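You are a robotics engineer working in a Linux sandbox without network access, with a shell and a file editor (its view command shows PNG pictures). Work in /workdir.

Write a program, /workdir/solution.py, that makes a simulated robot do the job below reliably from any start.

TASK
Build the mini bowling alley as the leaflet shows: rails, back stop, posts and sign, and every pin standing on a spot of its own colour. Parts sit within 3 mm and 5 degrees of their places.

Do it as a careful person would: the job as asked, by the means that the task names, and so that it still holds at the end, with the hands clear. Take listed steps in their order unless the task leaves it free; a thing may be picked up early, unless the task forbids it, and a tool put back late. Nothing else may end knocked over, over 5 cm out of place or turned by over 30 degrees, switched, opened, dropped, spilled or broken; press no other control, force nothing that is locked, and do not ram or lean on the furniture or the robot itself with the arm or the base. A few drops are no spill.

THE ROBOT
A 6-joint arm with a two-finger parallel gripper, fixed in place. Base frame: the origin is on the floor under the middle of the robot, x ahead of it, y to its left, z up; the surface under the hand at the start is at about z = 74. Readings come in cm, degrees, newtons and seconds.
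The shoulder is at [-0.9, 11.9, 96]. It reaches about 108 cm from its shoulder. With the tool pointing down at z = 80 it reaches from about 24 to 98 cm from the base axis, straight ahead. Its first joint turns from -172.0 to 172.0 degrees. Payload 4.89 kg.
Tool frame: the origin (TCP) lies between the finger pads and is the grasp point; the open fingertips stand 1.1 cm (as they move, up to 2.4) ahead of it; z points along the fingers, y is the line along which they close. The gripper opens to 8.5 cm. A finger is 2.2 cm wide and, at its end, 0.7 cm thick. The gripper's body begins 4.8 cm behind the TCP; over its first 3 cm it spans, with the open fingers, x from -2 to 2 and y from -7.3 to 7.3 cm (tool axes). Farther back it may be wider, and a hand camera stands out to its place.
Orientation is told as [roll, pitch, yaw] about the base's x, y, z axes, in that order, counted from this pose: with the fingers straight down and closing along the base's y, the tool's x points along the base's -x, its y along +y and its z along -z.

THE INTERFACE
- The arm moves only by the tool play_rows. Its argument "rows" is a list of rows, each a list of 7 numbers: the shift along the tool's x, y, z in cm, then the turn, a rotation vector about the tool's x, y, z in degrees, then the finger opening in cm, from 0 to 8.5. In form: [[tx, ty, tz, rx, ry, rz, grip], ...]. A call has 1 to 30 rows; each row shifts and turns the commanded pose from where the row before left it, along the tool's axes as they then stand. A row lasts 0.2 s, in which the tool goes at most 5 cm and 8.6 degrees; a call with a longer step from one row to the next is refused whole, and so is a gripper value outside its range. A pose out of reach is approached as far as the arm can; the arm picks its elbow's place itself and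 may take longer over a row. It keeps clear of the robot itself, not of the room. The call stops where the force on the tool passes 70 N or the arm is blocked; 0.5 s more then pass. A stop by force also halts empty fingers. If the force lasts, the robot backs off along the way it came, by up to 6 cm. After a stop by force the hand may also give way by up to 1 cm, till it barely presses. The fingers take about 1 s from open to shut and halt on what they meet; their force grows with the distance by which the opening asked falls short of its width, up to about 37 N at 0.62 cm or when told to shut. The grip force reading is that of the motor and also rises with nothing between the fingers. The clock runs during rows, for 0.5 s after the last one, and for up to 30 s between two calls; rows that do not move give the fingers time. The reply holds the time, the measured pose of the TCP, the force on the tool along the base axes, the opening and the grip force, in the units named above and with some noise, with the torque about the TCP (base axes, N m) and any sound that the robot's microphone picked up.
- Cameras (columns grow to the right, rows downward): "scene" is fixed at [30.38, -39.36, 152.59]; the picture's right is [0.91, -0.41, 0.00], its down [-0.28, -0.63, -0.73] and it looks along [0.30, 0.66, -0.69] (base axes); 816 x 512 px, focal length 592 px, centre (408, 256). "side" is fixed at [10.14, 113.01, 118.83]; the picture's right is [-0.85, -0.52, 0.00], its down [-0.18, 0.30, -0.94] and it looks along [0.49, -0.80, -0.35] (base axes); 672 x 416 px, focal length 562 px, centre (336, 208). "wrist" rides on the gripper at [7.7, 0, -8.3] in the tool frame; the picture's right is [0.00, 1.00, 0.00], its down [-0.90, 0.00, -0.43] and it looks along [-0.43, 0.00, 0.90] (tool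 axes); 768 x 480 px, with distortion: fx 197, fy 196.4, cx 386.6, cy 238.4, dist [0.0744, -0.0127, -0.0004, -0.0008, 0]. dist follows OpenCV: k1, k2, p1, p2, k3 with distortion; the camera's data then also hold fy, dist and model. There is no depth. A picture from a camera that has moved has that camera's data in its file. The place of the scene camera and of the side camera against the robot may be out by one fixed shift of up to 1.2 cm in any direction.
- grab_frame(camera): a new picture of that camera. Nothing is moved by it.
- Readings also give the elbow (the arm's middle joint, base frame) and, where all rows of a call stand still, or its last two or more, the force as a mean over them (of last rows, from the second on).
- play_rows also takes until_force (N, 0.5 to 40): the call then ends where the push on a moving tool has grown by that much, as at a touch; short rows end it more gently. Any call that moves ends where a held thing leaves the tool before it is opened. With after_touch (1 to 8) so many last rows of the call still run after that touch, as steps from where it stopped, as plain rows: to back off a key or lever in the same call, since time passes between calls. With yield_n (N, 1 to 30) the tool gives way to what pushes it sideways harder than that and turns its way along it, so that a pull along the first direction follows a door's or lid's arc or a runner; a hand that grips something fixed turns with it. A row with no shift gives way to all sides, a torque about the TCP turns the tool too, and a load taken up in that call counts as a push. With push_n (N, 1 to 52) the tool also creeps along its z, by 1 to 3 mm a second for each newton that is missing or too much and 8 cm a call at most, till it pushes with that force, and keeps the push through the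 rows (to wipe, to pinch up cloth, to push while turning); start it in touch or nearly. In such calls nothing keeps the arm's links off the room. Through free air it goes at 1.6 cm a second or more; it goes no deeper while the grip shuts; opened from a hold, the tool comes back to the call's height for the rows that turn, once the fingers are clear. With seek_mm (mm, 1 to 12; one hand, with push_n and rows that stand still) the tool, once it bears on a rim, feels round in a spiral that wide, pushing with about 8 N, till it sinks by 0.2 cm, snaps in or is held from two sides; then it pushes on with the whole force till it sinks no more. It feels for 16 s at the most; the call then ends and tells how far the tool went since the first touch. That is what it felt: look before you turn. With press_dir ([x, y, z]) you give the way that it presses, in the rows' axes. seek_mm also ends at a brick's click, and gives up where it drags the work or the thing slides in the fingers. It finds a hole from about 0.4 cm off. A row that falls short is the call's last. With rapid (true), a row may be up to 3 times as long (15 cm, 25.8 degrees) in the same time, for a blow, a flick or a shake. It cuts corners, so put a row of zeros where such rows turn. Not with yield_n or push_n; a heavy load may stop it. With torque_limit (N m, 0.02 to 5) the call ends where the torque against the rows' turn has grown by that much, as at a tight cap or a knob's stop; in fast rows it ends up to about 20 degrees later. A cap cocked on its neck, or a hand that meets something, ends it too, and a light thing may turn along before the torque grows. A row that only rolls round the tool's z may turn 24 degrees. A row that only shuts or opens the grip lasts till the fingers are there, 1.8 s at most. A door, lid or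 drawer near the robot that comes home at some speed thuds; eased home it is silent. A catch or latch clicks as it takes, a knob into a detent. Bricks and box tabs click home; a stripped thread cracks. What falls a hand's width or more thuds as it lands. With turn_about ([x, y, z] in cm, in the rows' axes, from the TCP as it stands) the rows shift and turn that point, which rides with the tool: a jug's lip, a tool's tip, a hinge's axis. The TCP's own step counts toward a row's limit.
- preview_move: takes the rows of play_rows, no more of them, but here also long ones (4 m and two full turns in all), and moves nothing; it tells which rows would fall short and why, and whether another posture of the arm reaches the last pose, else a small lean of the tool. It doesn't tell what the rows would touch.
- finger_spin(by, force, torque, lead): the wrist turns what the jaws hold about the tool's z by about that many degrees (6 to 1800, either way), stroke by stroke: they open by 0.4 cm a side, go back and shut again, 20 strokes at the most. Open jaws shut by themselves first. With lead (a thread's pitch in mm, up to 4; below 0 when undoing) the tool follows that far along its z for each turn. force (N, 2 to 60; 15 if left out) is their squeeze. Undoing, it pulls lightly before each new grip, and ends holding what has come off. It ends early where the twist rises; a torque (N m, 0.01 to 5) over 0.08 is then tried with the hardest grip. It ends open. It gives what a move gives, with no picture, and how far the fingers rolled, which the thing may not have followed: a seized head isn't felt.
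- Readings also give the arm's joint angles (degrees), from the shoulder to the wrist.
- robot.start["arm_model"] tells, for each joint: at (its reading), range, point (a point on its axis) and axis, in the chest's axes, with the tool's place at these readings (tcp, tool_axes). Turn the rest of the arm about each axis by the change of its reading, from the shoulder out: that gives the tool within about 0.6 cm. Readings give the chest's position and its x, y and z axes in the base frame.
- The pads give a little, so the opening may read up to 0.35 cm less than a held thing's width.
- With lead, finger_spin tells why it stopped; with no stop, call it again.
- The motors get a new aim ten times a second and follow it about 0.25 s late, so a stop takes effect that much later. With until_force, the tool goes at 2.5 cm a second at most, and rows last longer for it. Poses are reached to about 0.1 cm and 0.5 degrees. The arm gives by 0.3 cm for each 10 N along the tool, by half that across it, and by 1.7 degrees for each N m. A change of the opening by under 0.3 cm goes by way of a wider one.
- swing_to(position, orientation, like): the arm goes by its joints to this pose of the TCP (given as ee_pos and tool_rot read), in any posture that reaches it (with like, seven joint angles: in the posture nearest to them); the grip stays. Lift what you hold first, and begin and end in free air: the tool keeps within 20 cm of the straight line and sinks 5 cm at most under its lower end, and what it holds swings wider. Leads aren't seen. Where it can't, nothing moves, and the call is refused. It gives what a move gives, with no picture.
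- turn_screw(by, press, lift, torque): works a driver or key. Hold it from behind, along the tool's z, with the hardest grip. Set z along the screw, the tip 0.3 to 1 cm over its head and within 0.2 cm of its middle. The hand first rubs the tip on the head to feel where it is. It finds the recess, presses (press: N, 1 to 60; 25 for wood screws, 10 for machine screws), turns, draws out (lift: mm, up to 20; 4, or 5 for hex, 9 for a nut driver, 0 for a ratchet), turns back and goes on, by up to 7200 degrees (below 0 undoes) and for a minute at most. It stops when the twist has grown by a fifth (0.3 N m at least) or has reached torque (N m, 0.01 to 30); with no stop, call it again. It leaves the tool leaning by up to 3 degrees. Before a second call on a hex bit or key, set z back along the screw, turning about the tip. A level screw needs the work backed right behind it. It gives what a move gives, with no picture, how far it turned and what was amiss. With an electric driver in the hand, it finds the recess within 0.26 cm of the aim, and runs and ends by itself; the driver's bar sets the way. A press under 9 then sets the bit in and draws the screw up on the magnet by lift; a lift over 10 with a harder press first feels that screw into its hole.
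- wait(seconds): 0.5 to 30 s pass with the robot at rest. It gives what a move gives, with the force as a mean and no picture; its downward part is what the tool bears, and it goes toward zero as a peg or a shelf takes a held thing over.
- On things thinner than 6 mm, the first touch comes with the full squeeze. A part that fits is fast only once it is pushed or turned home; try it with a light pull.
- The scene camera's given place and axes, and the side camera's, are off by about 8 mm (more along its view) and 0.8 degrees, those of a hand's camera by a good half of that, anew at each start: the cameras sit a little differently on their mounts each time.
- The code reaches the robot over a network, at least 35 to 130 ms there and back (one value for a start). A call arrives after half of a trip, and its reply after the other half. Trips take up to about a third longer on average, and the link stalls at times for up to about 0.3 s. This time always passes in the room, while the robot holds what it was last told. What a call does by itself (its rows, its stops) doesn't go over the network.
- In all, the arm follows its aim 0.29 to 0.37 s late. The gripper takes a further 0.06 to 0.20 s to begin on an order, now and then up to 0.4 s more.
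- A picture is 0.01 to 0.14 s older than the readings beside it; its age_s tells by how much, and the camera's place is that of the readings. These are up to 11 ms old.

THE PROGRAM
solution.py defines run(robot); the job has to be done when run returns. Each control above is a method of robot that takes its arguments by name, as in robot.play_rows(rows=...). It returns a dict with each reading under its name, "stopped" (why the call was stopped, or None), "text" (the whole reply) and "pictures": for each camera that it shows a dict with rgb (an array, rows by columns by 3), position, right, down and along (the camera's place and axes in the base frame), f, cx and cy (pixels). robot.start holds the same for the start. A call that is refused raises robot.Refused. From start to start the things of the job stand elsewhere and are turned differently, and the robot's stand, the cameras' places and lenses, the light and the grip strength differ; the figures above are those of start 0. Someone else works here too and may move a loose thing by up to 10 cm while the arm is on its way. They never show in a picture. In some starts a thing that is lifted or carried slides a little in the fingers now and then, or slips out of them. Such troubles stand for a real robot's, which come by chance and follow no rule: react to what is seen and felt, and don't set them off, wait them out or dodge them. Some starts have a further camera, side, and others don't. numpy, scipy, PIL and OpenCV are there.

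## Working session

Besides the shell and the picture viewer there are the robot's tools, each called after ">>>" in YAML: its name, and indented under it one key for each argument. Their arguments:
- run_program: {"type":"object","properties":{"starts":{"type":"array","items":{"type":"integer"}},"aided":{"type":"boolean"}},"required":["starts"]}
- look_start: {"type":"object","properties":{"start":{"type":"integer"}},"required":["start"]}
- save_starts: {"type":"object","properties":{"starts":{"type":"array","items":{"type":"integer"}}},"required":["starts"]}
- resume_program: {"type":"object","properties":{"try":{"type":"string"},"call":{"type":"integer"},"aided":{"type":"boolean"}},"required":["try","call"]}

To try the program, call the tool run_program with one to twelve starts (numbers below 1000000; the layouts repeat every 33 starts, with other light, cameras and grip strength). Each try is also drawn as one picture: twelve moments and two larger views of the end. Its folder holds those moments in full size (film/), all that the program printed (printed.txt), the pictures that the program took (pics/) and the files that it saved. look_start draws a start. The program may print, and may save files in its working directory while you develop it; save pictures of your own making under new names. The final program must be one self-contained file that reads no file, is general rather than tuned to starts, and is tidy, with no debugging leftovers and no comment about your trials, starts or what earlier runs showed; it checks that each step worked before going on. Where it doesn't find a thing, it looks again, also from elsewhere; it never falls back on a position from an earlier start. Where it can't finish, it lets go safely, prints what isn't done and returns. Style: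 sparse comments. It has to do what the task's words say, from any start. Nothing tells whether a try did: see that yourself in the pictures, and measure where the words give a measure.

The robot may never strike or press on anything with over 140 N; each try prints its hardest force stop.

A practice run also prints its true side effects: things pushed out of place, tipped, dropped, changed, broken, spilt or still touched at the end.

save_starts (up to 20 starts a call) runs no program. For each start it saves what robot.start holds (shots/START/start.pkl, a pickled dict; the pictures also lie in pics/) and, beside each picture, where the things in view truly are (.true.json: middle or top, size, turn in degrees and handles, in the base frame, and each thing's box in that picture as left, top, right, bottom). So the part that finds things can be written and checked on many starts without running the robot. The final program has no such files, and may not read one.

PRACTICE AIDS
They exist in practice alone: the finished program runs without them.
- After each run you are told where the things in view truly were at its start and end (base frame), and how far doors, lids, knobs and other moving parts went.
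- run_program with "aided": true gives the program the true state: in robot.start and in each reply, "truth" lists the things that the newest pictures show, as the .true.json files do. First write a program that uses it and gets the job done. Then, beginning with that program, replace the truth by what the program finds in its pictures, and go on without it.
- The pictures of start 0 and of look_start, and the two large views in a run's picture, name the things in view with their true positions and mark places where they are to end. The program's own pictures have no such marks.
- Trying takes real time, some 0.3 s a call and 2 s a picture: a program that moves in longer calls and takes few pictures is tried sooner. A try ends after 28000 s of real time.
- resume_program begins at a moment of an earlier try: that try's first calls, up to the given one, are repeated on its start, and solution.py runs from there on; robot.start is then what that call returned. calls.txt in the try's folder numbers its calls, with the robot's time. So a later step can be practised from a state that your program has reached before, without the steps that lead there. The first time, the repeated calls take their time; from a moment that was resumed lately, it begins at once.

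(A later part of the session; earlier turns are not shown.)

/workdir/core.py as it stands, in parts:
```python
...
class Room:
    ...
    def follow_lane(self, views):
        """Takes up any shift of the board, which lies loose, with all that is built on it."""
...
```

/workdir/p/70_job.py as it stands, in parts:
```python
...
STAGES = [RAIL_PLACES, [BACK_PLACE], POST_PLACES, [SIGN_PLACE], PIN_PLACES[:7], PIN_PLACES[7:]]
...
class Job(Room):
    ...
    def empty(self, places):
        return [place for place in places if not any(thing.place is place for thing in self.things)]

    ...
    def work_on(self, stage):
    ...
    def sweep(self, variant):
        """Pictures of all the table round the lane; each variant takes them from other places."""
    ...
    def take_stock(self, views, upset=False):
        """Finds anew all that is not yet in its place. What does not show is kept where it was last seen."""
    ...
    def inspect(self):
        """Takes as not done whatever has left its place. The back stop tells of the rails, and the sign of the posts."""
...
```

```bash
cd /workdir; sed -n 271,530p p/40_parts.py
```

```text
            tool = Pose(top + (fingertip(0) - bite) * Z, axes(-Z, side * X))
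            roll = turn(-np.sign(pose.y[2]) * slant * X)
            R = roll @ tool.R
            entry = Pose(top - bite / 2 * np.hypot(1, tangent) * Z + (bite / 2 - fingertip(0)) * R[:, 2], R)
            liking = 0.6 * (bite - 1.9) - (slant / 90) ** 2 - 0.02 * abs(s - self.holds[0]) - 0.1 * side
            grips.append(Grip(liking, entry, tool, self.GAUGE, self.GAUGE + 0.9 + bite * tangent, False, roll @ top - top))
        return grips

    def grips_across(self, pose):
        """Grips on the two long edges of a lying part, with the fingers square to it or upright."""
        grips, slope = [], np.degrees(np.arctan(pose.z[2] / pose.y[2]))
        for side, s, roll in itertools.product((-1, 1), self.holds, (0, slope)):
            width, R = self.top(s)[2], axes(-np.sign(pose.y[2]) * Y, side * X)
            middle, opening = np.array([s, 0, width / 2]), min(width + 1.2, 8.5)
            reach = Pose((self.thickness / 2 - fingertip(opening)) * R[:, 2], R)
            entry = Pose(middle, turn(roll * X)) @ reach @ Pose(width / 2 * abs(np.sin(np.radians(roll))) * Z)
            if width in self.top_line[:, 1]:
                grips.append(Grip(-1 - abs(s) / 50, entry, Pose(middle) @ reach, width - 0.15, opening, True))
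        return grips

    def search(self, speckle, least, roll=0, angles=None, top=2.5):
        """Yields (score, pose) where the flutes of the top edge show."""
        model = Pose(R=turn(roll * X))
        on = model.at(self.top(np.linspace(0.5 - self.half, self.half - 0.5, 16)))
        beside = np.r_[on[::3] + 1.6 * Y, on[1::3] - 1.6 * Y]
        beyond = model.at(self.top(np.outer([-1, 1], self.half + np.array([0.9, 1.8])).ravel()))
        weights = np.r_[np.full(16, 1 / 16), np.full(len(beside), -0.7 / len(beside)), np.full(4, -1 / 16)]
        angles = np.arange(0, 180 if self.height == self.top_line[-1, 1] else 360, 36 / self.half) if angles is None else angles
        for score, pose in speckle.search(np.r_[on, beside, beyond], weights, angles, TABLE + np.arange(0, top, 0.4), least):
            yield score, pose @ model

    def search_flat(self, lines, roll, angles, floors):
        """Yields (score, pose) where the two long edges show."""
        model = Pose(R=turn(roll * X))
        top = self.top(np.linspace(0.5 - self.half, self.half - 0.5, 16))
        beyond = self.top(np.outer([-1, 1], self.half + np.array([0.9, 1.8])).ravel())
        points = np.r_[top, top * X, top[::2] * [1, 1, 0.3], top[1::2] * [1, 1, 0.7], beyond, beyond * X]
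        weights = np.repeat([1 / 32, -1 / 16, -1 / 40], [32, 16, 8])
        for score, pose in lines.search(model.at(points), weights, angles, floors, 0.15, apart=1.0):
            yield score, pose @ model

    def edges(self, view, pose, span):
        eye = pose.local(view.pose.p)
        normals = unit(np.cross(self.runs, self.outline - eye)) * np.sign(eye[1])
        found = tone_edges(view, pose, self.outline, self.runs, normals, span)
        return [part[np.abs(unit(found[0] - eye)[:, 1]) > 0.2] for part in found]

    def fit_face(self, views, pose):
        """The pose near this one that best matches the outline, and how well that and the face's colour confirm it."""
        def sight(view):
            rays = pose.local(view.pose.p) - self.outline
            return view.sees(pose.at(self.outline)) @ (np.minimum(np.abs(unit(rays)[:, 1]), 0.5) / norm(rays))

        def fit(guess):
            return fit_edges(self.edges, views, guess, (1, 1, 1, 15, 3, 3), self.top(0.0) / 2, (0.8, 0.5, 0.35, 0.35))

        views = sorted(views, key=sight)[-6:]
        pose, support = fit(pose)
        if support > 0.45:
            pose, support = max((fit(pose @ Pose(shift * X)) for shift in (0, -1.4, 1.4)), key=lambda found: found[1])
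        face = pose.at(self.top(np.linspace(2.5 - self.half, self.half - 2.5, 14))[:, None] * grid([1], [1], [0.25, 0.5, 0.75])[0])
        fitting = np.concatenate([self.coloured(view, face)[view.sees(face)] for view in views])
        return pose, support * fitting.sum() / max(len(fitting), 60)

    def coloured(self, view, points):
        return strength(view.sample(view.chroma, points), 'wood') > 0.15

    def sightings(self, view, pose, span):
        """Places along the top edge, and how far across from them the flutes show."""
        s = np.arange(self.ends[0] + 0.2, self.ends[1] - 0.2, self.FLUTE / 8)
        w = np.arange(-span - 0.3, span + 0.31, 0.05)
        pixels = view.pixel(pose.at(self.top(s[:, None], w)))
        light = np.sqrt(sample(view.rgb, pixels)[..., 0] + 8)
        seen = cv2.erode(sample(view.clear, pixels).min(1)[:, None], np.ones((9, 1))) > 0.99
        ripple = (light - cv2.blur(light, (1, 8))) * seen * np.exp(-2j * np.pi * s / self.FLUTE)[:, None]
        found = []
        for i in range(0, len(s) - 32, 12):
            window = np.hanning(34)[1:-1] * seen[i:i + 32, 0]
            energy = np.abs(window @ ripple[i:i + 32] / 16) ** 2
            middle = np.argmax(np.convolve(energy, np.ones(7), 'same'))
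            near = np.abs(w - w[middle]) < 0.33
            if window.sum() > 14 and abs(w[middle]) <= span and energy[near].mean() > 0.002 + 3 * np.median(energy[~near]):
                found.append((s[i + 16], energy[near] @ w[near] / energy[near].sum()))
        return np.reshape(found, (-1, 2)).T

    def line_up(self, view, pose, spans):
        """The pose moved across and turned to match the top edge in a view from straight over it, or None."""
        for span in spans:
            s, w = self.sightings(view, pose, span)
            if len(s) < 4:
                return None
            v, miss = robust_solve(np.c_[np.ones(len(s)), np.radians(s)], w, 0.05, (2, 10), (0, 0))
            pose = pose.varied([0, v[0], 0, 0, 0, v[1]])
        return pose if np.median(miss) < 0.08 else None

    def edge_points(self):
        return self.top(np.arange(*self.ends, self.FLUTE / 8)[:, None], np.array([-0.08, 0, 0.08]))

    def crests_shown(self, view, pose, options):
        """For each option of a nudge, how much brighter each flute's crest is than the troughs on its two sides."""
        points = self.top(np.add.outer(self.crests, self.FLUTE * np.array([-0.5, 0, 0.5]))[..., None], np.array([-0.07, 0.07]))
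        pixels = view.pixel(pose.at(nudged(points, self.top(0.0), options)))
        light = np.sqrt(sample(view.rgb[..., 0], pixels) + 8).mean(-1)
        return (light[..., 1:2] - light[..., ::2]) * (sample(view.clear, pixels[..., 1, :, :]) > 0.99)

    def ends_shown(self, view, pose, options):
        """For each option of a nudge, how much more the top edge stands out just within its ends than just beyond them."""
        along = self.ends[:, None] + np.outer([-1, 1], np.linspace(-0.7, 0.7, 14))
        points = pose.at(nudged(self.top(along[..., None], np.array([-0.4, 0.4, -0.1, 0, 0.1])), self.top(0.0), options))
        colours = np.sqrt(view.sample(view.rgb, points) + 8)
        beside = np.linspace(colours[..., :1, :], colours[..., 1:2, :], 5)
        unlike = norm(colours[..., 2:, :] - beside).min(0).mean(-1)
        within, beyond = unlike[..., :6].mean(-1), unlike[..., -6:].mean(-1)
        return ((within - beyond) / (within + beyond + 0.5) * view.sees(points).all((-2, -1))).mean(-1)

    def locate(self, views, pose):
        """The pose that matches the top edge in views from straight over it, or None.

        The flutes fix it but for whole periods, which the ends then tell.
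        """
        pose, pivot, found = self.levelled(pose), self.top(0.0), []
        sights = sorted(((view, self.line_up(view, pose, (0.5,)) or pose) for view in views), key=lambda sight: sight[0].pose.p @ pose.x)
        if (sights[-1][0].pose.p - sights[0][0].pose.p) @ pose.x < 4:
            return None

        def match(options):
            return np.mean([self.crests_shown(*sight, options) for sight in sights], (0, 2, 3)) - (options[:, 3] / 30) ** 2

        def likeness(options):
            return alike(*(flutes(view, frame.at(nudged(self.edge_points(), pivot, options))) for view, frame in (sights[0], sights[-1])))

        for rise in (-1.1, 0, 1.1):
            v, best = climb(match, np.arange(-0.33, 0.34, 0.13), [0], rise + np.arange(-0.49, 0.5, 0.14), np.arange(-6, 6.1, 10 / self.half))
            options = v + np.outer(np.arange(-4, 5), [self.FLUTE, 0, 0, 0])
            crests = np.mean([np.clip(3 * self.crests_shown(*sight, options).min(-1) / max(best, 1), 0, 1) for sight in sights], (0, 2))
            ends = np.mean([self.ends_shown(*sight, options) for sight in sights], 0)
            found += zip(crests + ends / 6 - norm(options[:, :3] * (0.5, 0, 1)) / 80, options)
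        merit, v = max(found, key=lambda option: option[0])
        around = np.array([-1, 0, 1])
        v = climb(match, v[0] + 0.05 * around, [0], v[2] + 0.08 * around, v[3] + 3 / self.half * around)[0]
        v, best = climb(likeness, v[:1], [0], v[2] + 0.1 * around, v[3] + 7 / self.half * around)
        return nudge(sights[0][1], pivot, np.r_[v[:3], v[3] * Y]) if merit > 0.8 and best > 0.7 else None

    def locate_held(self, view, pose, pivot, first):
        """The pose in the fingers, or None. `first` is the view and the pose from when the part was gripped."""
        first_view, first_pose = first
        pivot = np.r_[first_pose.local(first_view.pose.p)[0], pivot[1:]]
        edge = first_pose.local((self.line_up(first_view, first_pose, (0.4,)) or first_pose).at(self.edge_points()))
        edge = edge[(np.abs(edge[:, 0, 0] - pivot[0]) < 8) & first_view.sees(first_pose.at(edge)).all(1)]
        if len(edge) < 24:
            return None
        pattern = flutes(first_view, first_pose.at(edge))

        def likeness(options):
            return alike(pattern, flutes(view, pose.at(nudged(edge, pivot, options)))) - (options / (3, 3, 30, 60)) ** 2 @ np.ones(4)

        along = np.arange(-0.2, 0.21, 0.1)
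        v, best = climb(likeness, along, (-0.04, 0, 0.04), np.arange(-0.3, 0.31, 0.1), (-1.5, 0, 1.5))
        if best < 0.8:
            v, best = climb(likeness, along, (v[1], v[1] + 0.02), np.arange(-3.6, 1.5, 0.12), np.arange(-10, 10.1, 2.5))
        return nudge(pose, pivot, np.r_[v[0], 0, v[2], 0, v[3], 0]) if best > 0.5 else None


class BackStop(Panel):
    def coloured(self, view, points):
        return ~super().coloured(view, points) & (view.sample(view.rgb, points).max(-1) < np.median(view.rgb[::8, ::8]))


class Sign(Panel):
    """Where the sign lies flat, it is told by the white frame on its face and taken by its upper and lower edge."""
    MIDDLE, FRAME = 2.75 * Z, np.array([5.85, 0, 2.4])

    def solids(self, pose):
        if not askew(pose):
            return super().solids(pose)
        return [Solid(pose, -6.3 * X, 6.3 * X + self.height * Z, 0.18)] + [Solid(pose, (x, 0, 0.4), (x, 0, 4.2), 0.8) for x in (-7, 7)]

    def grips_across(self, pose):
        grips = []
        for side, lean, along in itertools.product((-1, 1), (0, -15, 15, -30, 30, -42, 42), (0, -2.5, 2.5)):
            R = turn(lean * Z) @ axes(-np.sign(pose.y[2]) * Y, side * X)
            back = fingertip(self.height) + (1.1 * abs(R[0, 2]) - 0.55) / abs(R[1, 2])
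            tool = Pose(self.MIDDLE + along * X - back * R[:, 2], R)
            grips.append(Grip(-abs(lean) / 100 - abs(along) / 20, tool, tool, self.height - 0.1, self.height + 1.4, True))
        return grips

    def edges(self, view, pose, span):
        """The frame's points in sight, their normals, how far out from them its line shows, and if it is a clean one."""
        eye, along = pose.local(view.pose.p), np.linspace(-0.85, 0.85, 17)
        frame = np.array([(side, 0, t) for side in (-1, 1) for t in along[::2]] + [(t, 0, side) for side in (-1, 1) for t in along])
        points, normals = self.MIDDLE + self.FRAME * frame + 0.18 * np.sign(eye[1]) * Y, np.trunc(frame)
        t = np.arange(-span - 0.24, span + 0.25, 0.03)
        pixels = view.pixel(pose.at(points[:, None] + normals[:, None] * t[:, None]))
        light = np.sqrt(sample(view.rgb[..., 0], pixels) + 8)
        ridge = light[:, 8:-8] - np.maximum(light[:, :-16], light[:, 16:])
        weight = np.maximum(ridge - 0.6 * ridge.max(1, keepdims=True), 1e-9)
        normals[:, 1] = ((points - eye) * normals).sum(1) / (eye - points)[:, 1]
        seen = sample(view.clear, pixels).min(1) > 0.99
        return points[seen], normals[seen], (weight @ t[8:-8] / weight.sum(1))[seen], ridge.max(1)[seen] > 0.5

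    def fit_face(self, views, pose):
        """The sleeves, which end short of the upper edge, tell which way up the sign lies."""
        views = [view for view in nearest_views(views, pose.at(self.MIDDLE), 10) if abs(unit(pose.local(view.pose.p))[1]) > 0.4][:6]
        if len(views) < 2:
            return pose, 0.0
        pose, support = fit_edges(self.edges, views, pose, (1, 1, 1, 10, 10, 10), self.MIDDLE, (0.9, 0.6, 0.4, 0.25))
        probes = pose.at(grid([-7, 7], [0], [0.4, 1.8, 3.7, 5.1]))
        colours = np.array([view.sample(view.rgb, probes) for view in views])
        lower, _, upper = norm(np.diff(colours, axis=-2)).mean((0, 1, 2))
        return pose if upper > lower else nudge(pose, self.MIDDLE, np.r_[0, 0, 0, 180 * Y]), support

    def locate_held(self, view, pose, pivot, first):
        if abs(pose.local(view.pose.p)[1]) < 2:
            return super().locate_held(view, pose, pivot, first)
        pose, support = fit_edges(self.edges, [view], pose, (0.5, 0.3, 0.03, 1, 0.3, 3), self.MIDDLE, (0.9, 0.6, 0.4, 0.25))
        return pose if support > 0.6 else None


def nudged(points, pivot, options):
    """The points for each option of a shift and a pitch."""
    moved = (points - pivot).reshape(-1, 3) @ turn(-options[:, 3:] * Y) + pivot + options[:, None, :3]
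    return moved.reshape(-1, *points.shape)


def flutes(view, points):
    """The fine pattern along rows of points, and where it is in sight."""
    pixels = view.pixel(points)
    light = np.sqrt(sample(view.rgb[..., 0], pixels) + 8)
    return light - uniform_filter1d(light, 8, axis=-2), uniform_filter1d(sample(view.clear, pixels), 9, axis=-2) > 0.99


def alike(a, b):
    seen = a[1] & b[1]
    both, first, second = ((p * q * seen).sum((-2, -1)) for p, q in ((a[0], b[0]), (a[0], a[0]), (b[0], b[0])))
    return both / np.sqrt(first * second + 1e-6) * (seen.mean((-2, -1)) > 0.5)


def climb(merit, *ranges):
    """The option of highest merit on a grid, refined, and its merit."""
    options = grid(*ranges).reshape(-1, len(ranges))
    around = grid(*([0] if len(r) < 2 else (r[1] - r[0]) * np.arange(-1, 2) for r in ranges)).reshape(-1, len(ranges))
    for fineness in (0.5, 0.5, 0.25, 0.25, 0.1, 0):
        merits = merit(options)
        options = options[np.argmax(merits)] + fineness * around
    return options[0], merits.max()


PIN_OUTLINE = [(0, 0), (1.3, 0), (1.43, 0.15), (1.48, 4.0), (1.42, 4.6), (1.27, 5.2), (1.03, 5.85), (0.82, 6.4),
               (0.74, 6.85), (0.74, 7.25), (0.9, 7.27), (0.9, 8.4), (0.82, 8.5), (0, 8.5)]
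PINS = {colour: Pin(colour + ' pin', colour, PIN_OUTLINE, holds=(7.9, 1.6), proof=0.35, stripes=(2.3, 4.3)) for colour in ROWS}
POST = Post('post', 'wood', [(0, 0), (0.4, 0), (0.5, 0.15), (0.5, 13.35), (0.4, 13.5), (0, 13.5)], holds=(10.8, 12.4, 8.8),
            proof=0.7)
RAIL = Panel('rail', [(-19.2, 6.1), (-6.7, 6.1), (2.9, 3.1), (19.2, 3.1)], ends=(-19.24, 18.6),
             crests={0: -16.42, 13: -6.48, 26: 3.1, 46: 18.42}, travel=GROOVE_DEPTH, push=5, slack=(0.27, 0.35, 0.25),
             holds=(-5.0, -7.8, -10.5, 4.5), slots=[[(-17.6, 3.6), (-17.6, 5.7)]])
BACK_STOP = BackStop('back stop', [(-11.4, 8.2), (11.4, 8.2)], ends=(-10.98, 10.98), crests={0: -10.72, 28: 10.72}, travel=5.3,
                     push=14, slack=(0.2, 0.45, 0.25), holds=(0.0, -3.5, 3.5),
                     slots=[[(x, 0.4), (x, 2.5)] for x in (-GROOVE_X, GROOVE_X)])
SIGN = Sign('sign', [(-7.8, 5.5), (7.8, 5.5)], ends=(-6.24, 6.24), crests={0: -5.64, 15: 5.64}, travel=SLEEVE_DEPTH, push=5,
            slack=(0.35, 0.35, 0.4), holds=(0.0, -3.0, 3.0), thickness=1.6)
```

```bash
cd /workdir; cat > e20.py <<'EOF'
from ed import sub as S, between as B
f='p/70_job.py'
S(f,"""        columns = np.array([-8, 4, 16]) - 7 * (variant % 3)
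""","""        columns = np.array([-8, 4, 16]) + (0, -6, 5)[variant % 3]
""")
S(f,"""        for stage in STAGES:
            self.work_on(stage)
        for _ in range(3):
            self.inspect()
            if not any(map(self.empty, STAGES)):
                break
            for stage in STAGES:
                self.work_on(stage)
""","""        for _ in range(4):
            before = self.empty(PLACES)
            for stage in STAGES:
                self.work_on(stage)
            stuck = self.empty(PLACES) == before
            self.inspect()
            if stuck or not self.empty(PLACES):
                break
""")
S(f,"""ON_LANE = [""","""PLACES = sum(STAGES, [])
ON_LANE = [""")
S(f,"""        if len(self.things) < sum(map(len, STAGES)):
            self.take_stock(self.sweep(1), upset=True)
""","""        if len(self.things) < len(PLACES):
            self.search_table(1)
""")
S(f,"""        views = self.sweep(setbacks)
        self.follow_lane(views)
        self.take_stock(views, upset=True)
""","""        self.search_table(setbacks)

    def search_table(self, first):
        for variant in (first, first + 1):
            views = self.sweep(variant)
            self.follow_lane(views)
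            self.take_stock(views, upset=True)
            if len(self.things) >= len(PLACES):
                break
""")
S(f,"""    undone = [place.name for stage in STAGES for place in job.empty(stage)]
""","""    undone = [place.name for place in job.empty(PLACES)]
""")
EOF
python e20.py; cat ed.py; cat dev/trace.py | head -120; cat build.py
```

```text
def sub(path, old, new, cnt=1):
    path='/workdir/'+path; s=open(path).read(); assert s.count(old)>=1, (path, old[:60]); open(path,'w').write(s.replace(old,new,cnt))
def between(path, a, b, new):
    path='/workdir/'+path; s=open(path).read(); i=s.index(a); j=s.index(b,i) if b else len(s); open(path,'w').write(s[:i]+new+s[j:])
import sys as _sys, functools as _ft, traceback as _tb
T0 = _time.time(); CALLS = [0]; NOW = [0]; TRUTH = [None]; JOB = []
_print = print
def say(*a):
    with open('trace.txt', 'a') as f: _print('[%d c%d p%d]' % (_time.time() - T0, CALLS[0], len(LOG)), *a, file=f)
def print(*a): _sys.exc_info()[0] not in (None, Trouble, Abort) and say(_tb.format_exc()); say('>>', *a); _print('[c%d]' % CALLS[0], *a)
def verdict(j, robot):
    T = {}
    for cam in ('scene', 'wrist'):
        for t in robot.grab_frame(camera=cam).get('truth') or []: T[t['name'], tuple(t['centre'])] = t
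    if not T: return
    out = []
    for p in [p for st in STAGES for p in st]:
        key = {'post': 'post', 'rail': 'rail', 'back stop': 'back', 'sign': 'sign'}.get(p.kind.name, p.kind.name.split()[0])
        mid = p.pose.at({'post': 6.7, 'rail': 3.0, 'back': 4.1, 'sign': 2.75}.get(key, 4.2) * Z)
        c = [(norm(j.lane.local(t['centre']) - mid), t['tilt']) for t in T.values() if key in t['name']]
        out.append('%s%.2f%s' % (key[0], min(c)[0], '/%d' % min(c)[1] if min(c)[1] > 1 else '') if c else key[0] + '?')
    print('errors', ' '.join(out))
class Abort(BaseException): pass
LIMIT = [1300, 10]
class _Count:
    def __init__(s, r): s.r = r; s.start = r.start; s.Refused = r.Refused
    def __getattr__(s, n):
        f = getattr(s.r, n)
        def g(**k):
            if CALLS[0] > LIMIT[0]: raise Abort('call limit')
            CALLS[0] += 1; rep = f(**k); TRUTH[0] = rep.get('truth') or TRUTH[0]; return rep
        return g
def true_of(kind, pose):
    if not TRUTH[0]: return ''
    mid = pose.at(kind.length / 2 * Z) if isinstance(kind, Rod) else pose.at(kind.top_line[:, 1].max() / 2 * Z)
    key = {'post': 'post', 'rail': 'rail', 'back stop': 'back', 'sign': 'sign'}.get(kind.name, kind.name.split()[0])
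    c = [t for t in TRUTH[0] if key in t['name']]
    if not c: return 'not in truth'
    t = min(c, key=lambda t: norm(mid - t['centre']))
    yaw = '' if isinstance(kind, Rod) else ' dyaw %.1f' % ((bearing(pose.x) - t['yaw'] + 90) % 180 - 90)
    return 'e%s t%.1f/%s%s' % ((mid - t['centre']) @ JOB[0].lane.R, angle_between(pose.z, Z), t['tilt'], yaw)
def _wrap(cls, name, after=None, before=None):
    f = getattr(cls, name)
    @_ft.wraps(f)
    def g(self, *a, **k):
        old = TAG[0]; TAG[0] = name
        pre = before(self, *a, **k) if before else None
        try: r = f(self, *a, **k)
        finally: TAG[0] = old
        if after: after(self, r, pre, *a, **k)
        return r
    setattr(cls, name, g)
def _loc(j, p): return j.lane.local(p)
def _gr(j): return j.grip
def _note(**k): LOG[-1].update(k)
def _P(p): return (p.p, p.R)
def _load(j, r, g0):
    d = g0 @ j.grip.inverse()
    _note(kind=j.held.kind.name, pose=_P(j.arm.pose @ g0.inverse()), pivot=g0.at(PAD), first=j.first_sight[0].index, first_pose=_P(j.first_sight[1]))
    say('load', j.held.kind.name, 'None' if g0 is j.grip else 'd %s %s' % (d.p, rotvec_of(d.R)), 'at', _loc(j, r.p), true_of(j.held.kind, r))
_wrap(Job, 'look_at_load', _load, _gr)
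_wrap(Job, 'look_at_panel', lambda j, r, pre, t: say('panel', t.kind.name, r, _loc(j, t.pose.p), 'yaw %.1f' % (bearing(t.pose.x) - bearing(j.lane.x)), true_of(t.kind, t.pose)))
_locate = Panel.locate
def _ploc(k, views, pose): LOG[views[-1].index].update(kind=k.name, pose=_P(pose), views=[v.index for v in views]); return _locate(k, views, pose)
Panel.locate = _ploc
_wrap(Job, 'take', None, lambda j, t, way, back, gauge, lift, **k: (_note(kind=t.kind.name, pose=_P(t.pose)) if isinstance(t.kind, Rod) else 0, say("take", t.kind.name, _loc(j, t.pose.p), 'tilt %.0f/%.0f' % (angle_between(way.z, -t.pose.z), angle_between(way.z, -Z)), 's %.1f' % t.pose.local(way.p)[0], 'open %.1f' % j.arm.grip, true_of(t.kind, t.pose))))
_wrap(Job, 'lower', lambda j, r, pre, *a, **k: say('lower short %.2f' % r, 'F', j.arm.force @ j.lane.R, (j.arm.stopped or '')[:12]))
_wrap(Arm, 'feel_for_gap', lambda a, r, p0, *x: say('seek', (a.pose.p - p0.p) @ JOB[0].lane.R, a.stopped), lambda a, *x: a.pose)
_wrap(Job, 'take_stock', lambda j, r, pre, v, **k: say('stock', ' '.join(t.kind.name[:2] + ('' if t.upright else 'L') + ('*' if t.place else '') for t in j.things)))
_wrap(Job, 'look_at_pins', lambda j, r, pre, v: say('pins', ' '.join('%s%s%s(%.2f,%.2f)' % (t.kind.name[0], '' if t.upright else 'L', '*' if t.place else '', *(_loc(j, t.pose.p) - (t.place.pose.p if t.place else 0))[:2]) for t in j.things if t.kind in PINS.values())))
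_wrap(Room, 'follow_lane', lambda j, r, l0, v: l0 is not j.lane and say('lane moved', l0.local(j.lane.p), '%.2f' % (bearing(j.lane.x) - bearing(l0.x))), lambda j, v: j.lane)
_wrap(Job, 'look_at_post', lambda j, r, pre, t: say('post', true_of(t.kind, t.pose)))
_wrap(Job, 'sweep'); _wrap(Job, 'take_rod'); _wrap(Job, 'set_pin'); _wrap(Job, 'find_lane', lambda j, r, pre: say('lane', j.lane.p, '%.2f' % bearing(j.lane.x)))
def _lg(j):
    say('let_go'); LIMIT[1] -= 1
    if LIMIT[1] < 0: raise Abort('troubles')
_wrap(Job, 'let_go', None, _lg)
def _panel_pre(j, t): return t.pose

_init = Job.__init__
def _ji(self, robot): _init(self, robot); JOB.append(self)
Job.__init__ = _ji
_run = run
def run(robot):
    try: _run(_Count(robot))
    except Abort as a: print('ABORT', a)
    except Exception: print(_tb.format_exc())
    finally:
        j = JOB[0]
        if j.lane: verdict(j, robot); dump(lane=_P(j.lane), mount=_P(j.arm.mount))
        say('end')
import glob,sys
dev=len(sys.argv)>1
parts=sorted(glob.glob('/workdir/p/[0-9]*.py'))
src=''.join(open(f).read() for f in parts)
open('/workdir/core.py','w').write(src)
if dev: src+=''.join('\n\n'+open(f'/workdir/dev/{n}.py').read() for n in sys.argv[1:])
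open('/workdir/solution.py','w').write(src)
print(len(src.splitlines()),'lines', 'DEV' if dev else 'FINAL')
```

```bash
cd /workdir; python build.py log trace && python -c "import core"
```

```text
2292 lines DEV
```

>>> run_program:
  starts: [137,139,164]
  aided: true

```text
start 137: the program ran to its end; ended at 652 s after 385 calls; force stops 0; side effects: none; picture: runs/043_start137/film.png
truly, at the start (base frame, cm): side rail middle [55.0, -60.7, 78.2], turned -135.0 degrees; side rail middle [58.0, -63.6, 78.2], turned -135.0 degrees; back stop middle [31.5, -74.6, 79.3], turned -45.0 degrees; dowel post middle [19.4, -79.5, 81.6], turned -135.0 degrees; dowel post middle [23.7, -83.8, 81.6], turned -135.0 degrees; strike sign middle [11.1, -87.7, 76.7], turned 162.0 degrees; red bottle pin middle [56.7, -24.5, 79.1], turned 7.0 degrees; yellow bottle pin middle [78.1, -42.9, 79.1], turned 36.0 degrees; yellow bottle pin middle [78.7, -14.8, 75.5], turned -42.0 degrees; green bottle pin middle [59.1, -2.8, 78.2], turned -170.0 degrees; green bottle pin middle [77.1, -29.3, 79.1], turned 41.0 degrees; green bottle pin middle [84.9, -33.1, 79.1], turned -165.0 degrees; blue bottle pin middle [60.9, -20.2, 79.1], turned -49.0 degrees; blue bottle pin middle [65.5, -23.5, 79.1], turned 115.0 degrees; blue bottle pin middle [73.3, -26.5, 79.1], turned -29.0 degrees; blue bottle pin middle [88.6, -24.2, 78.2], turned 78.0 degrees
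truly, at the end (base frame, cm): side rail middle [38.2, -42.9, 78.4], turned -135.0 degrees; side rail middle [52.1, -56.8, 78.4], turned -135.0 degrees; back stop middle [32.7, -62.3, 80.4], turned -45.0 degrees; dowel post middle [35.4, -69.4, 83.0], turned -135.0 degrees; dowel post middle [25.5, -59.5, 83.0], turned -106.0 degrees; strike sign middle [30.4, -64.4, 88.5], turned 135.0 degrees; red bottle pin middle [43.6, -51.2, 80.5], turned 51.0 degrees; yellow bottle pin middle [39.4, -52.5, 80.5], turned 35.0 degrees; yellow bottle pin middle [42.6, -55.7, 80.5], turned 40.0 degrees; green bottle pin middle [41.4, -60.0, 80.5], turned -170.0 degrees; green bottle pin middle [38.1, -56.7, 80.5], turned 40.0 degrees; green bottle pin middle [35.1, -53.6, 80.5], turned -119.0 degrees; blue bottle pin middle [40.1, -64.4, 80.5], turned -124.0 degrees; blue bottle pin middle [30.6, -54.6, 80.5], turned 24.0 degrees; blue bottle pin middle [37.0, -61.1, 80.5], turned -59.0 degrees; blue bottle pin middle [34.0, -57.9, 80.5], turned 63.0 degrees
[c383] The bowling alley is built.
[c383] errors r0.04 r0.06 b0.12 p0.05 p0.06 s0.11 b0.16 b0.10 b0.10 b0.22 g0.08 g0.16 g0.10 y0.13 y0.14 r0.18

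start 139: the program ran to its end; ended at 751 s after 468 calls; force stops 0; side effects: none; picture: runs/043_start139/film.png
truly, at the start (base frame, cm): side rail middle [71.8, 26.0, 78.2], turned -90.0 degrees; side rail middle [76.0, 26.0, 78.2], turned -90.0 degrees; back stop middle [65.0, -0.5, 79.3], turned 0.0 degrees; dowel post middle [60.0, -12.5, 81.6], turned -90.0 degrees; dowel post middle [66.0, -12.5, 81.6], turned -90.0 degrees; strike sign middle [57.9, -6.0, 77.6], turned 25.0 degrees; red bottle pin middle [53.2, 59.9, 79.1], turned -47.0 degrees; yellow bottle pin middle [74.4, 64.0, 79.1], turned -74.0 degrees; yellow bottle pin middle [55.8, 65.5, 79.1], turned -90.0 degrees; green bottle pin middle [47.5, 66.7, 79.1], turned 175.0 degrees; green bottle pin middle [89.2, 57.7, 78.2], turned -118.0 degrees; green bottle pin middle [73.6, 48.3, 79.1], turned 2.0 degrees; blue bottle pin middle [53.8, 50.9, 79.1], turned 169.0 degrees; blue bottle pin middle [40.7, 58.2, 75.5], turned 88.0 degrees; blue bottle pin middle [73.3, 57.3, 79.1], turned -9.0 degrees; blue bottle pin middle [47.4, 73.1, 78.2], turned -137.0 degrees
truly, at the end (base frame, cm): side rail middle [47.6, 26.8, 78.4], turned -90.0 degrees; side rail middle [67.2, 26.9, 78.4], turned -90.0 degrees; back stop middle [57.4, 9.3, 80.4], turned 0.0 degrees; dowel post middle [64.4, 6.0, 83.0], turned -90.0 degrees; dowel post middle [50.4, 6.0, 83.0], turned -90.0 degrees; strike sign middle [57.4, 5.9, 88.5], turned 0.0 degrees; red bottle pin middle [57.5, 24.8, 80.5], turned -47.0 degrees; yellow bottle pin middle [59.7, 20.8, 80.5], turned -149.0 degrees; yellow bottle pin middle [55.1, 20.7, 80.5], turned -90.0 degrees; green bottle pin middle [52.9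, 17.1, 80.5], turned -157.0 degrees; green bottle pin middle [61.9, 17.1, 80.5], turned 122.0 degrees; green bottle pin middle [57.3, 17.0, 80.5], turned -58.0 degrees; blue bottle pin middle [59.7, 12.9, 80.5], turned 170.0 degrees; blue bottle pin middle [64.2, 13.0, 80.5], turned 161.0 degrees; blue bottle pin middle [55.2, 13.1, 80.5], turned 6.0 degrees; blue bottle pin middle [50.7, 13.2, 80.5], turned -137.0 degrees
[c180] sign: the hand met something on its way in
[c466] The bowling alley is built.
[c466] errors r0.09 r0.19 b0.07 p0.02 p0.02 s0.08 b0.11 b0.05 b0.21 b0.12 g0.10 g0.10 g0.10 y0.20 y0.11 r0.10

start 164: the program ran to its end; ended at 631 s after 384 calls; force stops 0; side effects: none; picture: runs/043_start164/film.png
truly, at the start (base frame, cm): side rail middle [71.8, 21.0, 78.2], turned -90.0 degrees; side rail middle [76.0, 21.0, 78.2], turned -90.0 degrees; back stop middle [65.0, -5.5, 79.3], turned 0.0 degrees; dowel post middle [60.0, -17.5, 81.6], turned -90.0 degrees; dowel post middle [66.0, -17.5, 81.6], turned -90.0 degrees; strike sign middle [56.0, -21.7, 77.6], turned 173.0 degrees; red bottle pin middle [54.9, 54.1, 79.1], turned 135.0 degrees; yellow bottle pin middle [74.8, 50.7, 79.1], turned 164.0 degrees; yellow bottle pin middle [46.4, 56.8, 79.1], turned -11.0 degrees; green bottle pin middle [50.4, 48.6, 79.1], turned -71.0 degrees; green bottle pin middle [54.7, 73.1, 78.2], turned -105.0 degrees; green bottle pin middle [75.5, 44.3, 79.1], turned -176.0 degrees; blue bottle pin middle [59.8, 47.0, 79.1], turned -91.0 degrees; blue bottle pin middle [64.0, 52.4, 79.1], turned -74.0 degrees; blue bottle pin middle [76.3, 62.9, 79.1], turned 67.0 degrees; blue bottle pin middle [70.1, 68.2, 78.2], turned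 54.0 degrees
truly, at the end (base frame, cm): side rail middle [67.2, 21.8, 78.4], turned -90.0 degrees; side rail middle [47.6, 21.8, 78.4], turned -90.0 degrees; back stop middle [57.4, 4.2, 80.4], turned 0.0 degrees; dowel post middle [64.4, 1.0, 83.0], turned -90.0 degrees; dowel post middle [50.4, 1.0, 83.0], turned -90.0 degrees; strike sign middle [57.4, 1.0, 88.5], turned -180.0 degrees; red bottle pin middle [57.3, 19.8, 80.5], turned 90.0 degrees; yellow bottle pin middle [59.7, 15.8, 80.5], turned -106.0 degrees; yellow bottle pin middle [55.3, 15.8, 80.5], turned 4.0 degrees; green bottle pin middle [61.9, 12.0, 80.5], turned -71.0 degrees; green bottle pin middle [57.3, 11.8, 80.5], turned -121.0 degrees; green bottle pin middle [52.9, 12.0, 80.5], turned -146.0 degrees; blue bottle pin middle [64.2, 8.0, 80.5], turned -91.0 degrees; blue bottle pin middle [50.5, 8.0, 80.5], turned -105.0 degrees; blue bottle pin middle [59.6, 8.1, 80.5], turned -68.0 degrees; blue bottle pin middle [55.2, 8.0, 80.5], turned -81.0 degrees
[c382] The bowling alley is built.
[c382] errors r0.12 r0.13 b0.04 p0.06 p0.07 s0.06 b0.15 b0.11 b0.05 b0.10 g0.05 g0.19 g0.05 y0.18 y0.10 r0.10
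```

```bash
cd /workdir; grep -n -B6 -A14 "met something" runs/043_start139/trace.txt | cut -c1-170
```

```text
29-[270 c158 p62] take post [  2.63 -38.42  -1.6 ] tilt 0/0 s -0.0 open 2.8 e[ 0.01  0.04 -0.14] t0.2/0
30-[280 c165 p64] load post d [-0.15  0.01  0.  ] [ 0.07  0.73 -0.  ] at [  6.89 -20.17   7.97] e[-0.04  0.02 -0.16] t0.9/0
31-[284 c167 p64] lower short -0.59 F [-0.1  0.   0.6] 
32-[287 c169 p64] lower short -0.19 F [-1.8  0.6  7.3] 
33-[297 c176 p67] panel sign True [  0.5  -32.02  -1.46] yaw 25.2 e[ 0.01 -0.04 -0.  ] t0.2/0 dyaw 0.2
34-[297 c176 p67] take sign [  0.5  -32.02  -1.46] tilt 0/0 s 0.0 open 2.0 e[ 0.01 -0.04 -0.  ] t0.2/0 dyaw 0.2
35:[303 c180 p67] >> sign: the hand met something on its way in
36-[303 c180 p67] let_go
37-[362 c230 p91] stock bl bl bl blL gr gr gr ye ye re ra* ra* ba* po* po* si
38-[373 c234 p93] panel sign True [  0.51 -32.02  -1.42] yaw 25.0 e[ 0.02 -0.04  0.05] t0.1/0 dyaw 0.0
39-[373 c234 p93] take sign [  0.51 -32.02  -1.42] tilt 0/0 s -0.0 open 2.0 e[ 0.02 -0.04  0.05] t0.1/0 dyaw 0.0
40-[385 c241 p95] load sign d [-0.01  0.   -0.01] [-0.    0.15 -0.  ] at [  0.15 -20.    16.55] e[-0.06 -0.03  0.01] t0.1/0 dyaw 0.0
41-[392 c244 p95] lower short -0.01 F [-0.7 -0.1  0. ] stopped in r
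42-[393 c245 p96] load sign d [-0. -0.  0.] [ 0. -0. -0.] at [  0.03 -20.05   9.44] e[0.03 0.02 0.  ] t0.1/0 dyaw 0.1
43-[401 c252 p98] panel sign True [  0.01 -20.07   9.51] yaw 0.1 e[0.01 0.01 0.07] t0.0/0 dyaw 0.1
44-[409 c256 p100] take blue pin [-10.03  47.12  -2.31] tilt 0/0 s 0.0 open 3.6 e[-0.03 -0.    0.05] t0.0/0
45-[423 c263 p102] load blue pin d [-0. -0. -0.] [-0.  0. -0.] at [ -6.81 -12.88  10.01] e[-0.    0.01 -0.03] t0.2/1
46-[427 c266 p102] lower short -0.02 F [-0.  -0.5  0.6] stopped in r
47-[431 c268 p102] lower short -0.02 F [-0.4 -0.5  0.4] stopped in r
48-[440 c273 p104] take blue pin [15.92 31.37 -1.41] tilt 0/0 s 0.0 open 3.6 e[0.01 0.05 0.05] t0.0/0
49-[453 c280 p106] load blue pin d [-0. -0.  0.] [ 0. -0. -0.] at [ -2.14 -12.95  10.08] e[-0.04  0.03  0.04] t0.1/0
```

>>> run_program:
  starts: [167,168,169]
  aided: true

```text
start 167: the program ran to its end; ended at 615 s after 376 calls; force stops 0; side effects: none; picture: runs/044_start167/film.png
truly, at the start (base frame, cm): side rail middle [71.8, 26.0, 78.2], turned -90.0 degrees; side rail middle [76.0, 26.0, 78.2], turned -90.0 degrees; back stop middle [65.0, -0.5, 79.3], turned 0.0 degrees; dowel post middle [60.0, -12.5, 81.6], turned -90.0 degrees; dowel post middle [66.0, -12.5, 81.6], turned -90.0 degrees; strike sign middle [53.6, -20.1, 75.3], turned 64.0 degrees; red bottle pin middle [61.1, 60.7, 79.1], turned 63.0 degrees; yellow bottle pin middle [84.9, 56.3, 78.2], turned -101.0 degrees; yellow bottle pin middle [39.1, 62.8, 78.2], turned 42.0 degrees; green bottle pin middle [50.3, 64.7, 79.1], turned -114.0 degrees; green bottle pin middle [47.5, 58.4, 79.1], turned 97.0 degrees; green bottle pin middle [71.0, 53.6, 79.1], turned -172.0 degrees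; blue bottle pin middle [47.6, 51.4, 79.1], turned -28.0 degrees; blue bottle pin middle [54.9, 58.1, 79.1], turned 137.0 degrees; blue bottle pin middle [63.6, 54.0, 79.1], turned -68.0 degrees; blue bottle pin middle [73.0, 64.0, 79.1], turned -30.0 degrees
truly, at the end (base frame, cm): side rail middle [47.6, 26.8, 78.4], turned -90.0 degrees; side rail middle [67.2, 26.7, 78.4], turned -90.0 degrees; back stop middle [57.4, 9.1, 80.4], turned 0.0 degrees; dowel post middle [64.4, 6.0, 83.0], turned -91.0 degrees; dowel post middle [50.4, 6.0, 83.0], turned 125.0 degrees; strike sign middle [57.4, 6.0, 88.5], turned -180.0 degrees; red bottle pin middle [57.4, 24.8, 80.5], turned 93.0 degrees; yellow bottle pin middle [59.6, 20.9, 80.5], turned 105.0 degrees; yellow bottle pin middle [55.1, 20.9, 80.5], turned 42.0 degrees; green bottle pin middle [52.9, 16.9, 80.5], turned -84.0 degrees; green bottle pin middle [57.5, 17.1, 80.5], turned 97.0 degrees; green bottle pin middle [61.9, 16.9, 80.5], turned -172.0 degrees; blue bottle pin middle [59.6, 13.2, 80.5], turned -132.0 degrees; blue bottle pin middle [50.8, 13.1, 80.5], turned 152.0 degrees; blue bottle pin middle [64.0, 13.2, 80.5], turned -143.0 degrees; blue bottle pin middle [55.2, 13.1, 80.5], turned 90.0 degrees
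[c374] The bowling alley is built.
[c374] errors r0.10 r0.05 b0.14 p0.05 p0.05 s0.05 b0.17 b0.08 b0.12 b0.18 g0.11 g0.16 g0.10 y0.06 y0.06 r0.05

start 168: the program ran to its end; ended at 881 s after 492 calls; force stops 0; side effects: none; picture: runs/044_start168/film.png
truly, at the start (base frame, cm): side rail middle [71.8, 16.0, 78.2], turned -90.0 degrees; side rail middle [76.0, 16.0, 78.2], turned -90.0 degrees; back stop middle [65.0, -10.5, 79.3], turned 0.0 degrees; dowel post middle [60.0, -22.5, 81.6], turned -90.0 degrees; dowel post middle [66.0, -22.5, 81.6], turned -90.0 degrees; strike sign middle [66.5, -16.5, 77.6], turned 0.0 degrees; red bottle pin middle [54.8, 48.3, 79.1], turned -75.0 degrees; yellow bottle pin middle [84.1, 51.6, 78.2], turned -72.0 degrees; yellow bottle pin middle [59.4, 41.2, 79.1], turned 175.0 degrees; green bottle pin middle [59.5, 62.7, 78.2], turned 98.0 degrees; green bottle pin middle [73.4, 65.2, 78.3], turned 166.0 degrees; green bottle pin middle [49.3, 51.9, 79.1], turned 10.0 degrees; blue bottle pin middle [51.5, 42.8, 79.1], turned -78.0 degrees; blue bottle pin middle [40.6, 43.4, 75.5], turned -95.0 degrees; blue bottle pin middle [73.6, 43.2, 79.1], turned 154.0 degrees; blue bottle pin middle [53.5, 58.8, 79.1], turned -66.0 degrees
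truly, at the end (base frame, cm): side rail middle [47.6, 16.9, 78.4], turned -90.0 degrees; side rail middle [67.2, 16.8, 78.4], turned -90.0 degrees; back stop middle [57.4, -0.7, 80.4], turned 0.0 degrees; dowel post middle [64.4, -4.0, 83.0], turned -89.0 degrees; dowel post middle [50.4, -4.0, 83.0], turned 119.0 degrees; strike sign middle [57.4, -4.0, 88.5], turned 0.0 degrees; red bottle pin middle [57.4, 14.7, 80.5], turned -120.0 degrees; yellow bottle pin middle [59.7, 10.8, 80.5], turned -13.0 degrees; yellow bottle pin middle [55.1, 10.7, 80.5], turned 175.0 degrees; green bottle pin middle [52.8, 6.9, 80.5], turned 118.0 degrees; green bottle pin middle [61.9, 7.0, 80.5], turned 92.0 degrees; green bottle pin middle [57.3, 6.8, 80.5], turned -35.0 degrees; blue bottle pin middle [59.8, 3.0, 80.5], turned -63.0 degrees; blue bottle pin middle [64.2, 3.2, 80.5], turned -94.0 degrees; blue bottle pin middle [55.2, 3.0, 80.5], turned 155.0 degrees; blue bottle pin middle [50.6, 3.0, 80.5], turned -66.0 degrees
[c232] sign: it does not go in
[c490] The bowling alley is built.
[c490] errors r0.20 r0.10 b0.08 p0.05 p0.05 s0.05 b0.11 b0.12 b0.19 b0.12 g0.14 g0.22 g0.05 y0.20 y0.12 r0.10

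start 169: the program ran to its end; ended at 700 s after 391 calls; force stops 0; side effects: none; picture: runs/044_start169/film.png
truly, at the start (base frame, cm): side rail middle [67.7, 47.9, 78.2], turned -45.0 degrees; side rail middle [70.7, 50.9, 78.2], turned -45.0 degrees; back stop middle [81.7, 24.4, 79.3], turned 45.0 degrees; dowel post middle [86.6, 12.4, 81.6], turned -45.0 degrees; dowel post middle [90.9, 16.6, 81.6], turned -45.0 degrees; strike sign middle [88.8, -1.6, 76.7], turned -150.0 degrees; red bottle pin middle [39.5, 61.9, 79.1], turned 56.0 degrees; yellow bottle pin middle [41.4, 67.8, 79.1], turned -17.0 degrees; yellow bottle pin middle [27.9, 51.7, 79.1], turned -94.0 degrees; green bottle pin middle [21.2, 70.0, 75.5], turned 43.0 degrees; green bottle pin middle [21.9, 60.2, 79.1], turned 170.0 degrees; green bottle pin middle [22.6, 72.8, 75.5], turned -137.0 degrees; blue bottle pin middle [11.2, 64.3, 78.2], turned 55.0 degrees; blue bottle pin middle [33.4, 59.7, 79.1], turned -34.0 degrees; blue bottle pin middle [57.9, 81.5, 78.2], turned -155.0 degrees; blue bottle pin middle [40.0, 78.8, 79.1], turned -38.0 degrees
truly, at the end (base frame, cm): side rail middle [49.5, 31.1, 78.4], turned -46.0 degrees; side rail middle [63.3, 44.8, 78.4], turned -46.0 degrees; back stop middle [68.7, 25.3, 80.4], turned 44.0 degrees; dowel post middle [76.0, 28.0, 83.0], turned -45.0 degrees; dowel post middle [66.0, 18.2, 83.0], turned 150.0 degrees; strike sign middle [71.0, 23.1, 88.5], turned -135.0 degrees; red bottle pin middle [57.8, 36.5, 80.5], turned 75.0 degrees; yellow bottle pin middle [59.1, 32.2, 80.5], turned -3.0 degrees; yellow bottle pin middle [62.3, 35.3, 80.5], turned -110.0 degrees; green bottle pin middle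 [63.4, 30.9, 80.5], turned -46.0 degrees; green bottle pin middle [60.1, 27.8, 80.5], turned -161.0 degrees; green bottle pin middle [66.5, 34.0, 80.5], turned 82.0 degrees; blue bottle pin middle [70.8, 32.8, 80.5], turned 39.0 degrees; blue bottle pin middle [61.4, 23.4, 80.5], turned 26.0 degrees; blue bottle pin middle [64.4, 26.5, 80.5], turned 70.0 degrees; blue bottle pin middle [67.7, 29.7, 80.5], turned -25.0 degrees
[c389] The bowling alley is built.
[c389] errors r0.10 r0.22 b0.11 p0.06 p0.06 s0.06 b0.19 b0.10 b0.08 b0.11 g0.05 g0.11 g0.10 y0.14 y0.12 r0.07
```

```bash
cd /workdir; grep -n -B42 -A12 "does not go in" runs/044_start168/trace.txt | cut -c1-165
```

```text
18-[228 c122 p48] lower short -0.20 F [0.3 0.4 6. ] 
19-[230 c123 p49] load back stop d [0.01 0.   0.06] [ 0.   -0.15 -0.  ] at [  0.09 -16.7   -0.14] e[-0.01 -0.01 -0.1 ] t0.1/0 dyaw -0.1
20-[238 c130 p51] panel back stop True [  0.05 -16.81  -0.07] yaw -0.1 e[-0.04 -0.13 -0.03] t0.2/0 dyaw -0.1
21-[245 c136 p54] post e[-0.02  0.04 -0.11] t0.0/0
22-[252 c142 p57] post e[-0.03  0.01 -0.13] t0.1/0
23-[254 c144 p58] take post [  8.57 -38.45  -1.61] tilt 0/0 s -0.0 open 2.8 e[-0.02  0.04 -0.11] t0.0/0
24-[266 c151 p60] load post d [-0.04  0.04 -0.  ] [ 0.02 -0.07 -0.  ] at [ -7.03 -19.97   8.19] e[-0.02 -0.02 -0.11] t0.2/0
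25-[271 c153 p60] lower short -0.41 F [0.5 0.7 0.5] 
26-[275 c155 p60] lower short -0.21 F [-1.2  0.6  5. ] 
27-[282 c160 p62] take post [  2.56 -38.49  -1.62] tilt 0/0 s -0.0 open 2.8 e[-0.03  0.01 -0.13] t0.1/0
28-[295 c167 p64] load post d [-0.16  0.01 -0.  ] [ 0.02  0.76 -0.  ] at [  7.13 -20.17   8.05] e[ 0.01 -0.08 -0.16] t0.9/0
29-[301 c169 p64] lower short -0.53 F [-0.  -0.4  0.8] 
30-[307 c171 p64] lower short -0.26 F [-1.2  1.3  7.4] 
31-[318 c178 p67] panel sign True [  9.14 -32.56  -1.4 ] yaw 0.6 e[ 0.02 -0.07  0.1 ] t0.6/0 dyaw 0.6
32-[318 c178 p67] take sign [  9.14 -32.56  -1.4 ] tilt 0/1 s 0.0 open 2.0 e[ 0.02 -0.07  0.1 ] t0.6/0 dyaw 0.6
33-[336 c185 p69] load sign d [ 0.19 -0.    0.03] [ 0.   -1.65 -0.  ] at [  0.21 -19.96  16.33] e[0.13 0.03 0.12] t1.6/1 dyaw 0.0
34-[347 c188 p69] lower short 0.27 F [ 0.9 -0.2  1.3] stopped in r
35-[349 c189 p70] load sign d [0.04 0.   0.04] [ 0.   -0.75 -0.  ] at [  0.16 -20.08   9.76] e[ 0.11 -0.    0.15] t1.0/2 dyaw 0.0
36-[363 c193 p70] lower short 0.32 F [-0.8  0.5  0.8] stopped in r
37-[365 c194 p71] load sign d [0.04 0.   0.01] [ 0.   -0.75 -0.  ] at [  0.34 -20.09   9.78] e[ 0.19 -0.01  0.08] t1.0/2 dyaw 0.0
38-[401 c195 p71] seek [ 0.03  0.16 -0.28] None
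39-[403 c196 p72] load sign d [0.07 0.   0.04] [ 0.   -1.27 -0.  ] at [  0.51 -19.94   9.55] e[ 0.15 -0.05  0.13] t3.3/0 dyaw -0.1
40-[410 c200 p72] lower short 4.39 F [-0.  -0.3 -0.1] stopped in r
41-[411 c201 p73] load sign d [-0.12  0.   -0.01] [-0.    0.38  0.  ] at [ -0.3  -20.03  13.82] e[-0.    0.04  0.12] t0.2/2 dyaw -0.0
42-[419 c202 p73] seek [ 0.1  -0.1  -1.37] stopped in row 5: it sank and bears again, or is held from two sides; the commanded pose is now the measured one
43-[420 c203 p74] load sign d [-0.11  0.   -0.11] [-0.  -0.9 -0. ] at [  0.14 -20.11  12.35] e[-0.08 -0.05 -0.08] t6.8/7 dyaw 0.4
44-[429 c207 p74] lower short 3.78 F [ 0.4 -0.7  0.9] stopped in r
45-[431 c208 p75] load sign d [0.02 0.   0.03] [-0.   -0.38 -0.  ] at [  0.43 -20.09  13.25] e[-0.11 -0.   -0.05] t0.8/1 dyaw 0.0
46-[442 c209 p75] seek [-0.28 -0.05 -0.78] stopped in row 5: it sank and bears again, or is held from two sides; the commanded pose is now the measured one
47-[445 c210 p76] load sign d [-0.01  0.   -0.15] [-0.  -1.5 -0. ] at [  0.34 -20.13  12.32] e[-0.09  0.05 -0.2 ] t4.8/7 dyaw 0.0
48-[452 c214 p76] lower short 3.89 F [ 1.7 -1.   0.6] stopped in r
49-[454 c215 p77] load sign d [-0.05  0.    0.05] [0.   0.75 0.  ] at [ -0.52 -19.98  13.39] e[-0.18  0.01 -0.22] t0.9/2 dyaw 0.0
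50-[461 c216 p77] seek [ 0.13  0.02 -1.02] stopped in row 5: it sank and bears again, or is held from two sides; the commanded pose is now the measured one
51-[462 c217 p78] load sign d [0.22 0.   0.3 ] [ 0.    0.52 -0.  ] at [ -0.5  -19.95  12.7 ] e[0.08 0.04 0.08] t5.9/7 dyaw 0.0
52-[470 c221 p78] lower short 4.10 F [-0.  -1.2  0.4] stopped in r
53-[472 c222 p79] load sign d [ 0.02  0.   -0.01] [ 0.   -0.37  0.  ] at [  0.62 -20.1   13.55] e[ 0.08 -0.03  0.04] t0.8/1 dyaw -0.0
54-[504 c223 p79] seek [ 0.19 -0.04 -0.07] None
55-[506 c224 p80] load sign d [ 0.02  0.   -0.01] [ 0.   -0.38  0.  ] at [  0.84 -20.17  13.47] e[0.08 0.03 0.06] t1.3/0 dyaw 0.1
56-[512 c228 p80] lower short 4.11 F [-0.3  0.2 -0.9] stopped in r
57-[514 c229 p81] load sign d [-0.21  0.   -0.09] [ 0.    1.88 -0.  ] at [ -0.79 -20.05  13.46] e[-0.03  0.03 -0.04] t1.4/1 dyaw 0.1
58-[547 c230 p81] seek [ 0.12 -0.   -0.12] None
59-[549 c231 p82] load sign d [-0.19  0.   -0.11] [ 0.   1.5 -0. ] at [ -0.86 -20.07  13.24] e[-0.13  0.02 -0.17] t2.8/0 dyaw -0.7
60:[551 c232 p82] >> sign: it does not go in
61-[551 c232 p82] let_go
62-[560 c236 p82] lower short 2.59 F [-0.2  0.1 -0.5] stopped in r
63-[639 c287 p106] stock bl bl bl blL gr gr gr ye ye re ra* ra* ba* po* po* si
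64-[655 c291 p108] panel sign True [  9.09 -32.51  -1.41] yaw -0.2 e[-0.02 -0.03  0.08] t0.3/0 dyaw -0.2
65-[655 c291 p108] take sign [  9.09 -32.51  -1.41] tilt 0/0 s 0.0 open 2.0 e[-0.02 -0.03  0.08] t0.3/0 dyaw -0.2
66-[672 c298 p110] load sign d [ 0. -0.  0.] [-0. -0.  0.] at [  0.15 -19.99  16.37] e[ 0.05 -0.02  0.06] t0.1/0 dyaw 0.2
67-[684 c301 p110] lower short 0.04 F [-0.2 -0.2  0.5] stopped in r
68-[685 c302 p111] load sign d [ 0. -0.  0.] [-0.  0.  0.] at [  0.14 -20.13   9.49] e[ 0.03 -0.06  0.08] t0.2/0 dyaw 0.2
69-[700 c309 p113] panel sign True [ -0.02 -20.03   9.5 ] yaw 0.3 e[-0.03 -0.05  0.1 ] t0.0/0 dyaw 0.3
70-[710 c313 p115] take blue pin [-3.94 42.88 -1.49] tilt 0/0 s 0.0 open 3.6 e[-0.05  0.05  0.  ] t0.4/0
71-[728 c320 p117] load blue pin d [ 0. -0. -0.] [ 0.  0. -0.] at [ -6.81 -12.91   9.85] e[-0.11  0.08 -0.06] t0.1/0
72-[736 c323 p117] lower short -0.06 F [-0.2 -0.1  1.4] stopped in r
```

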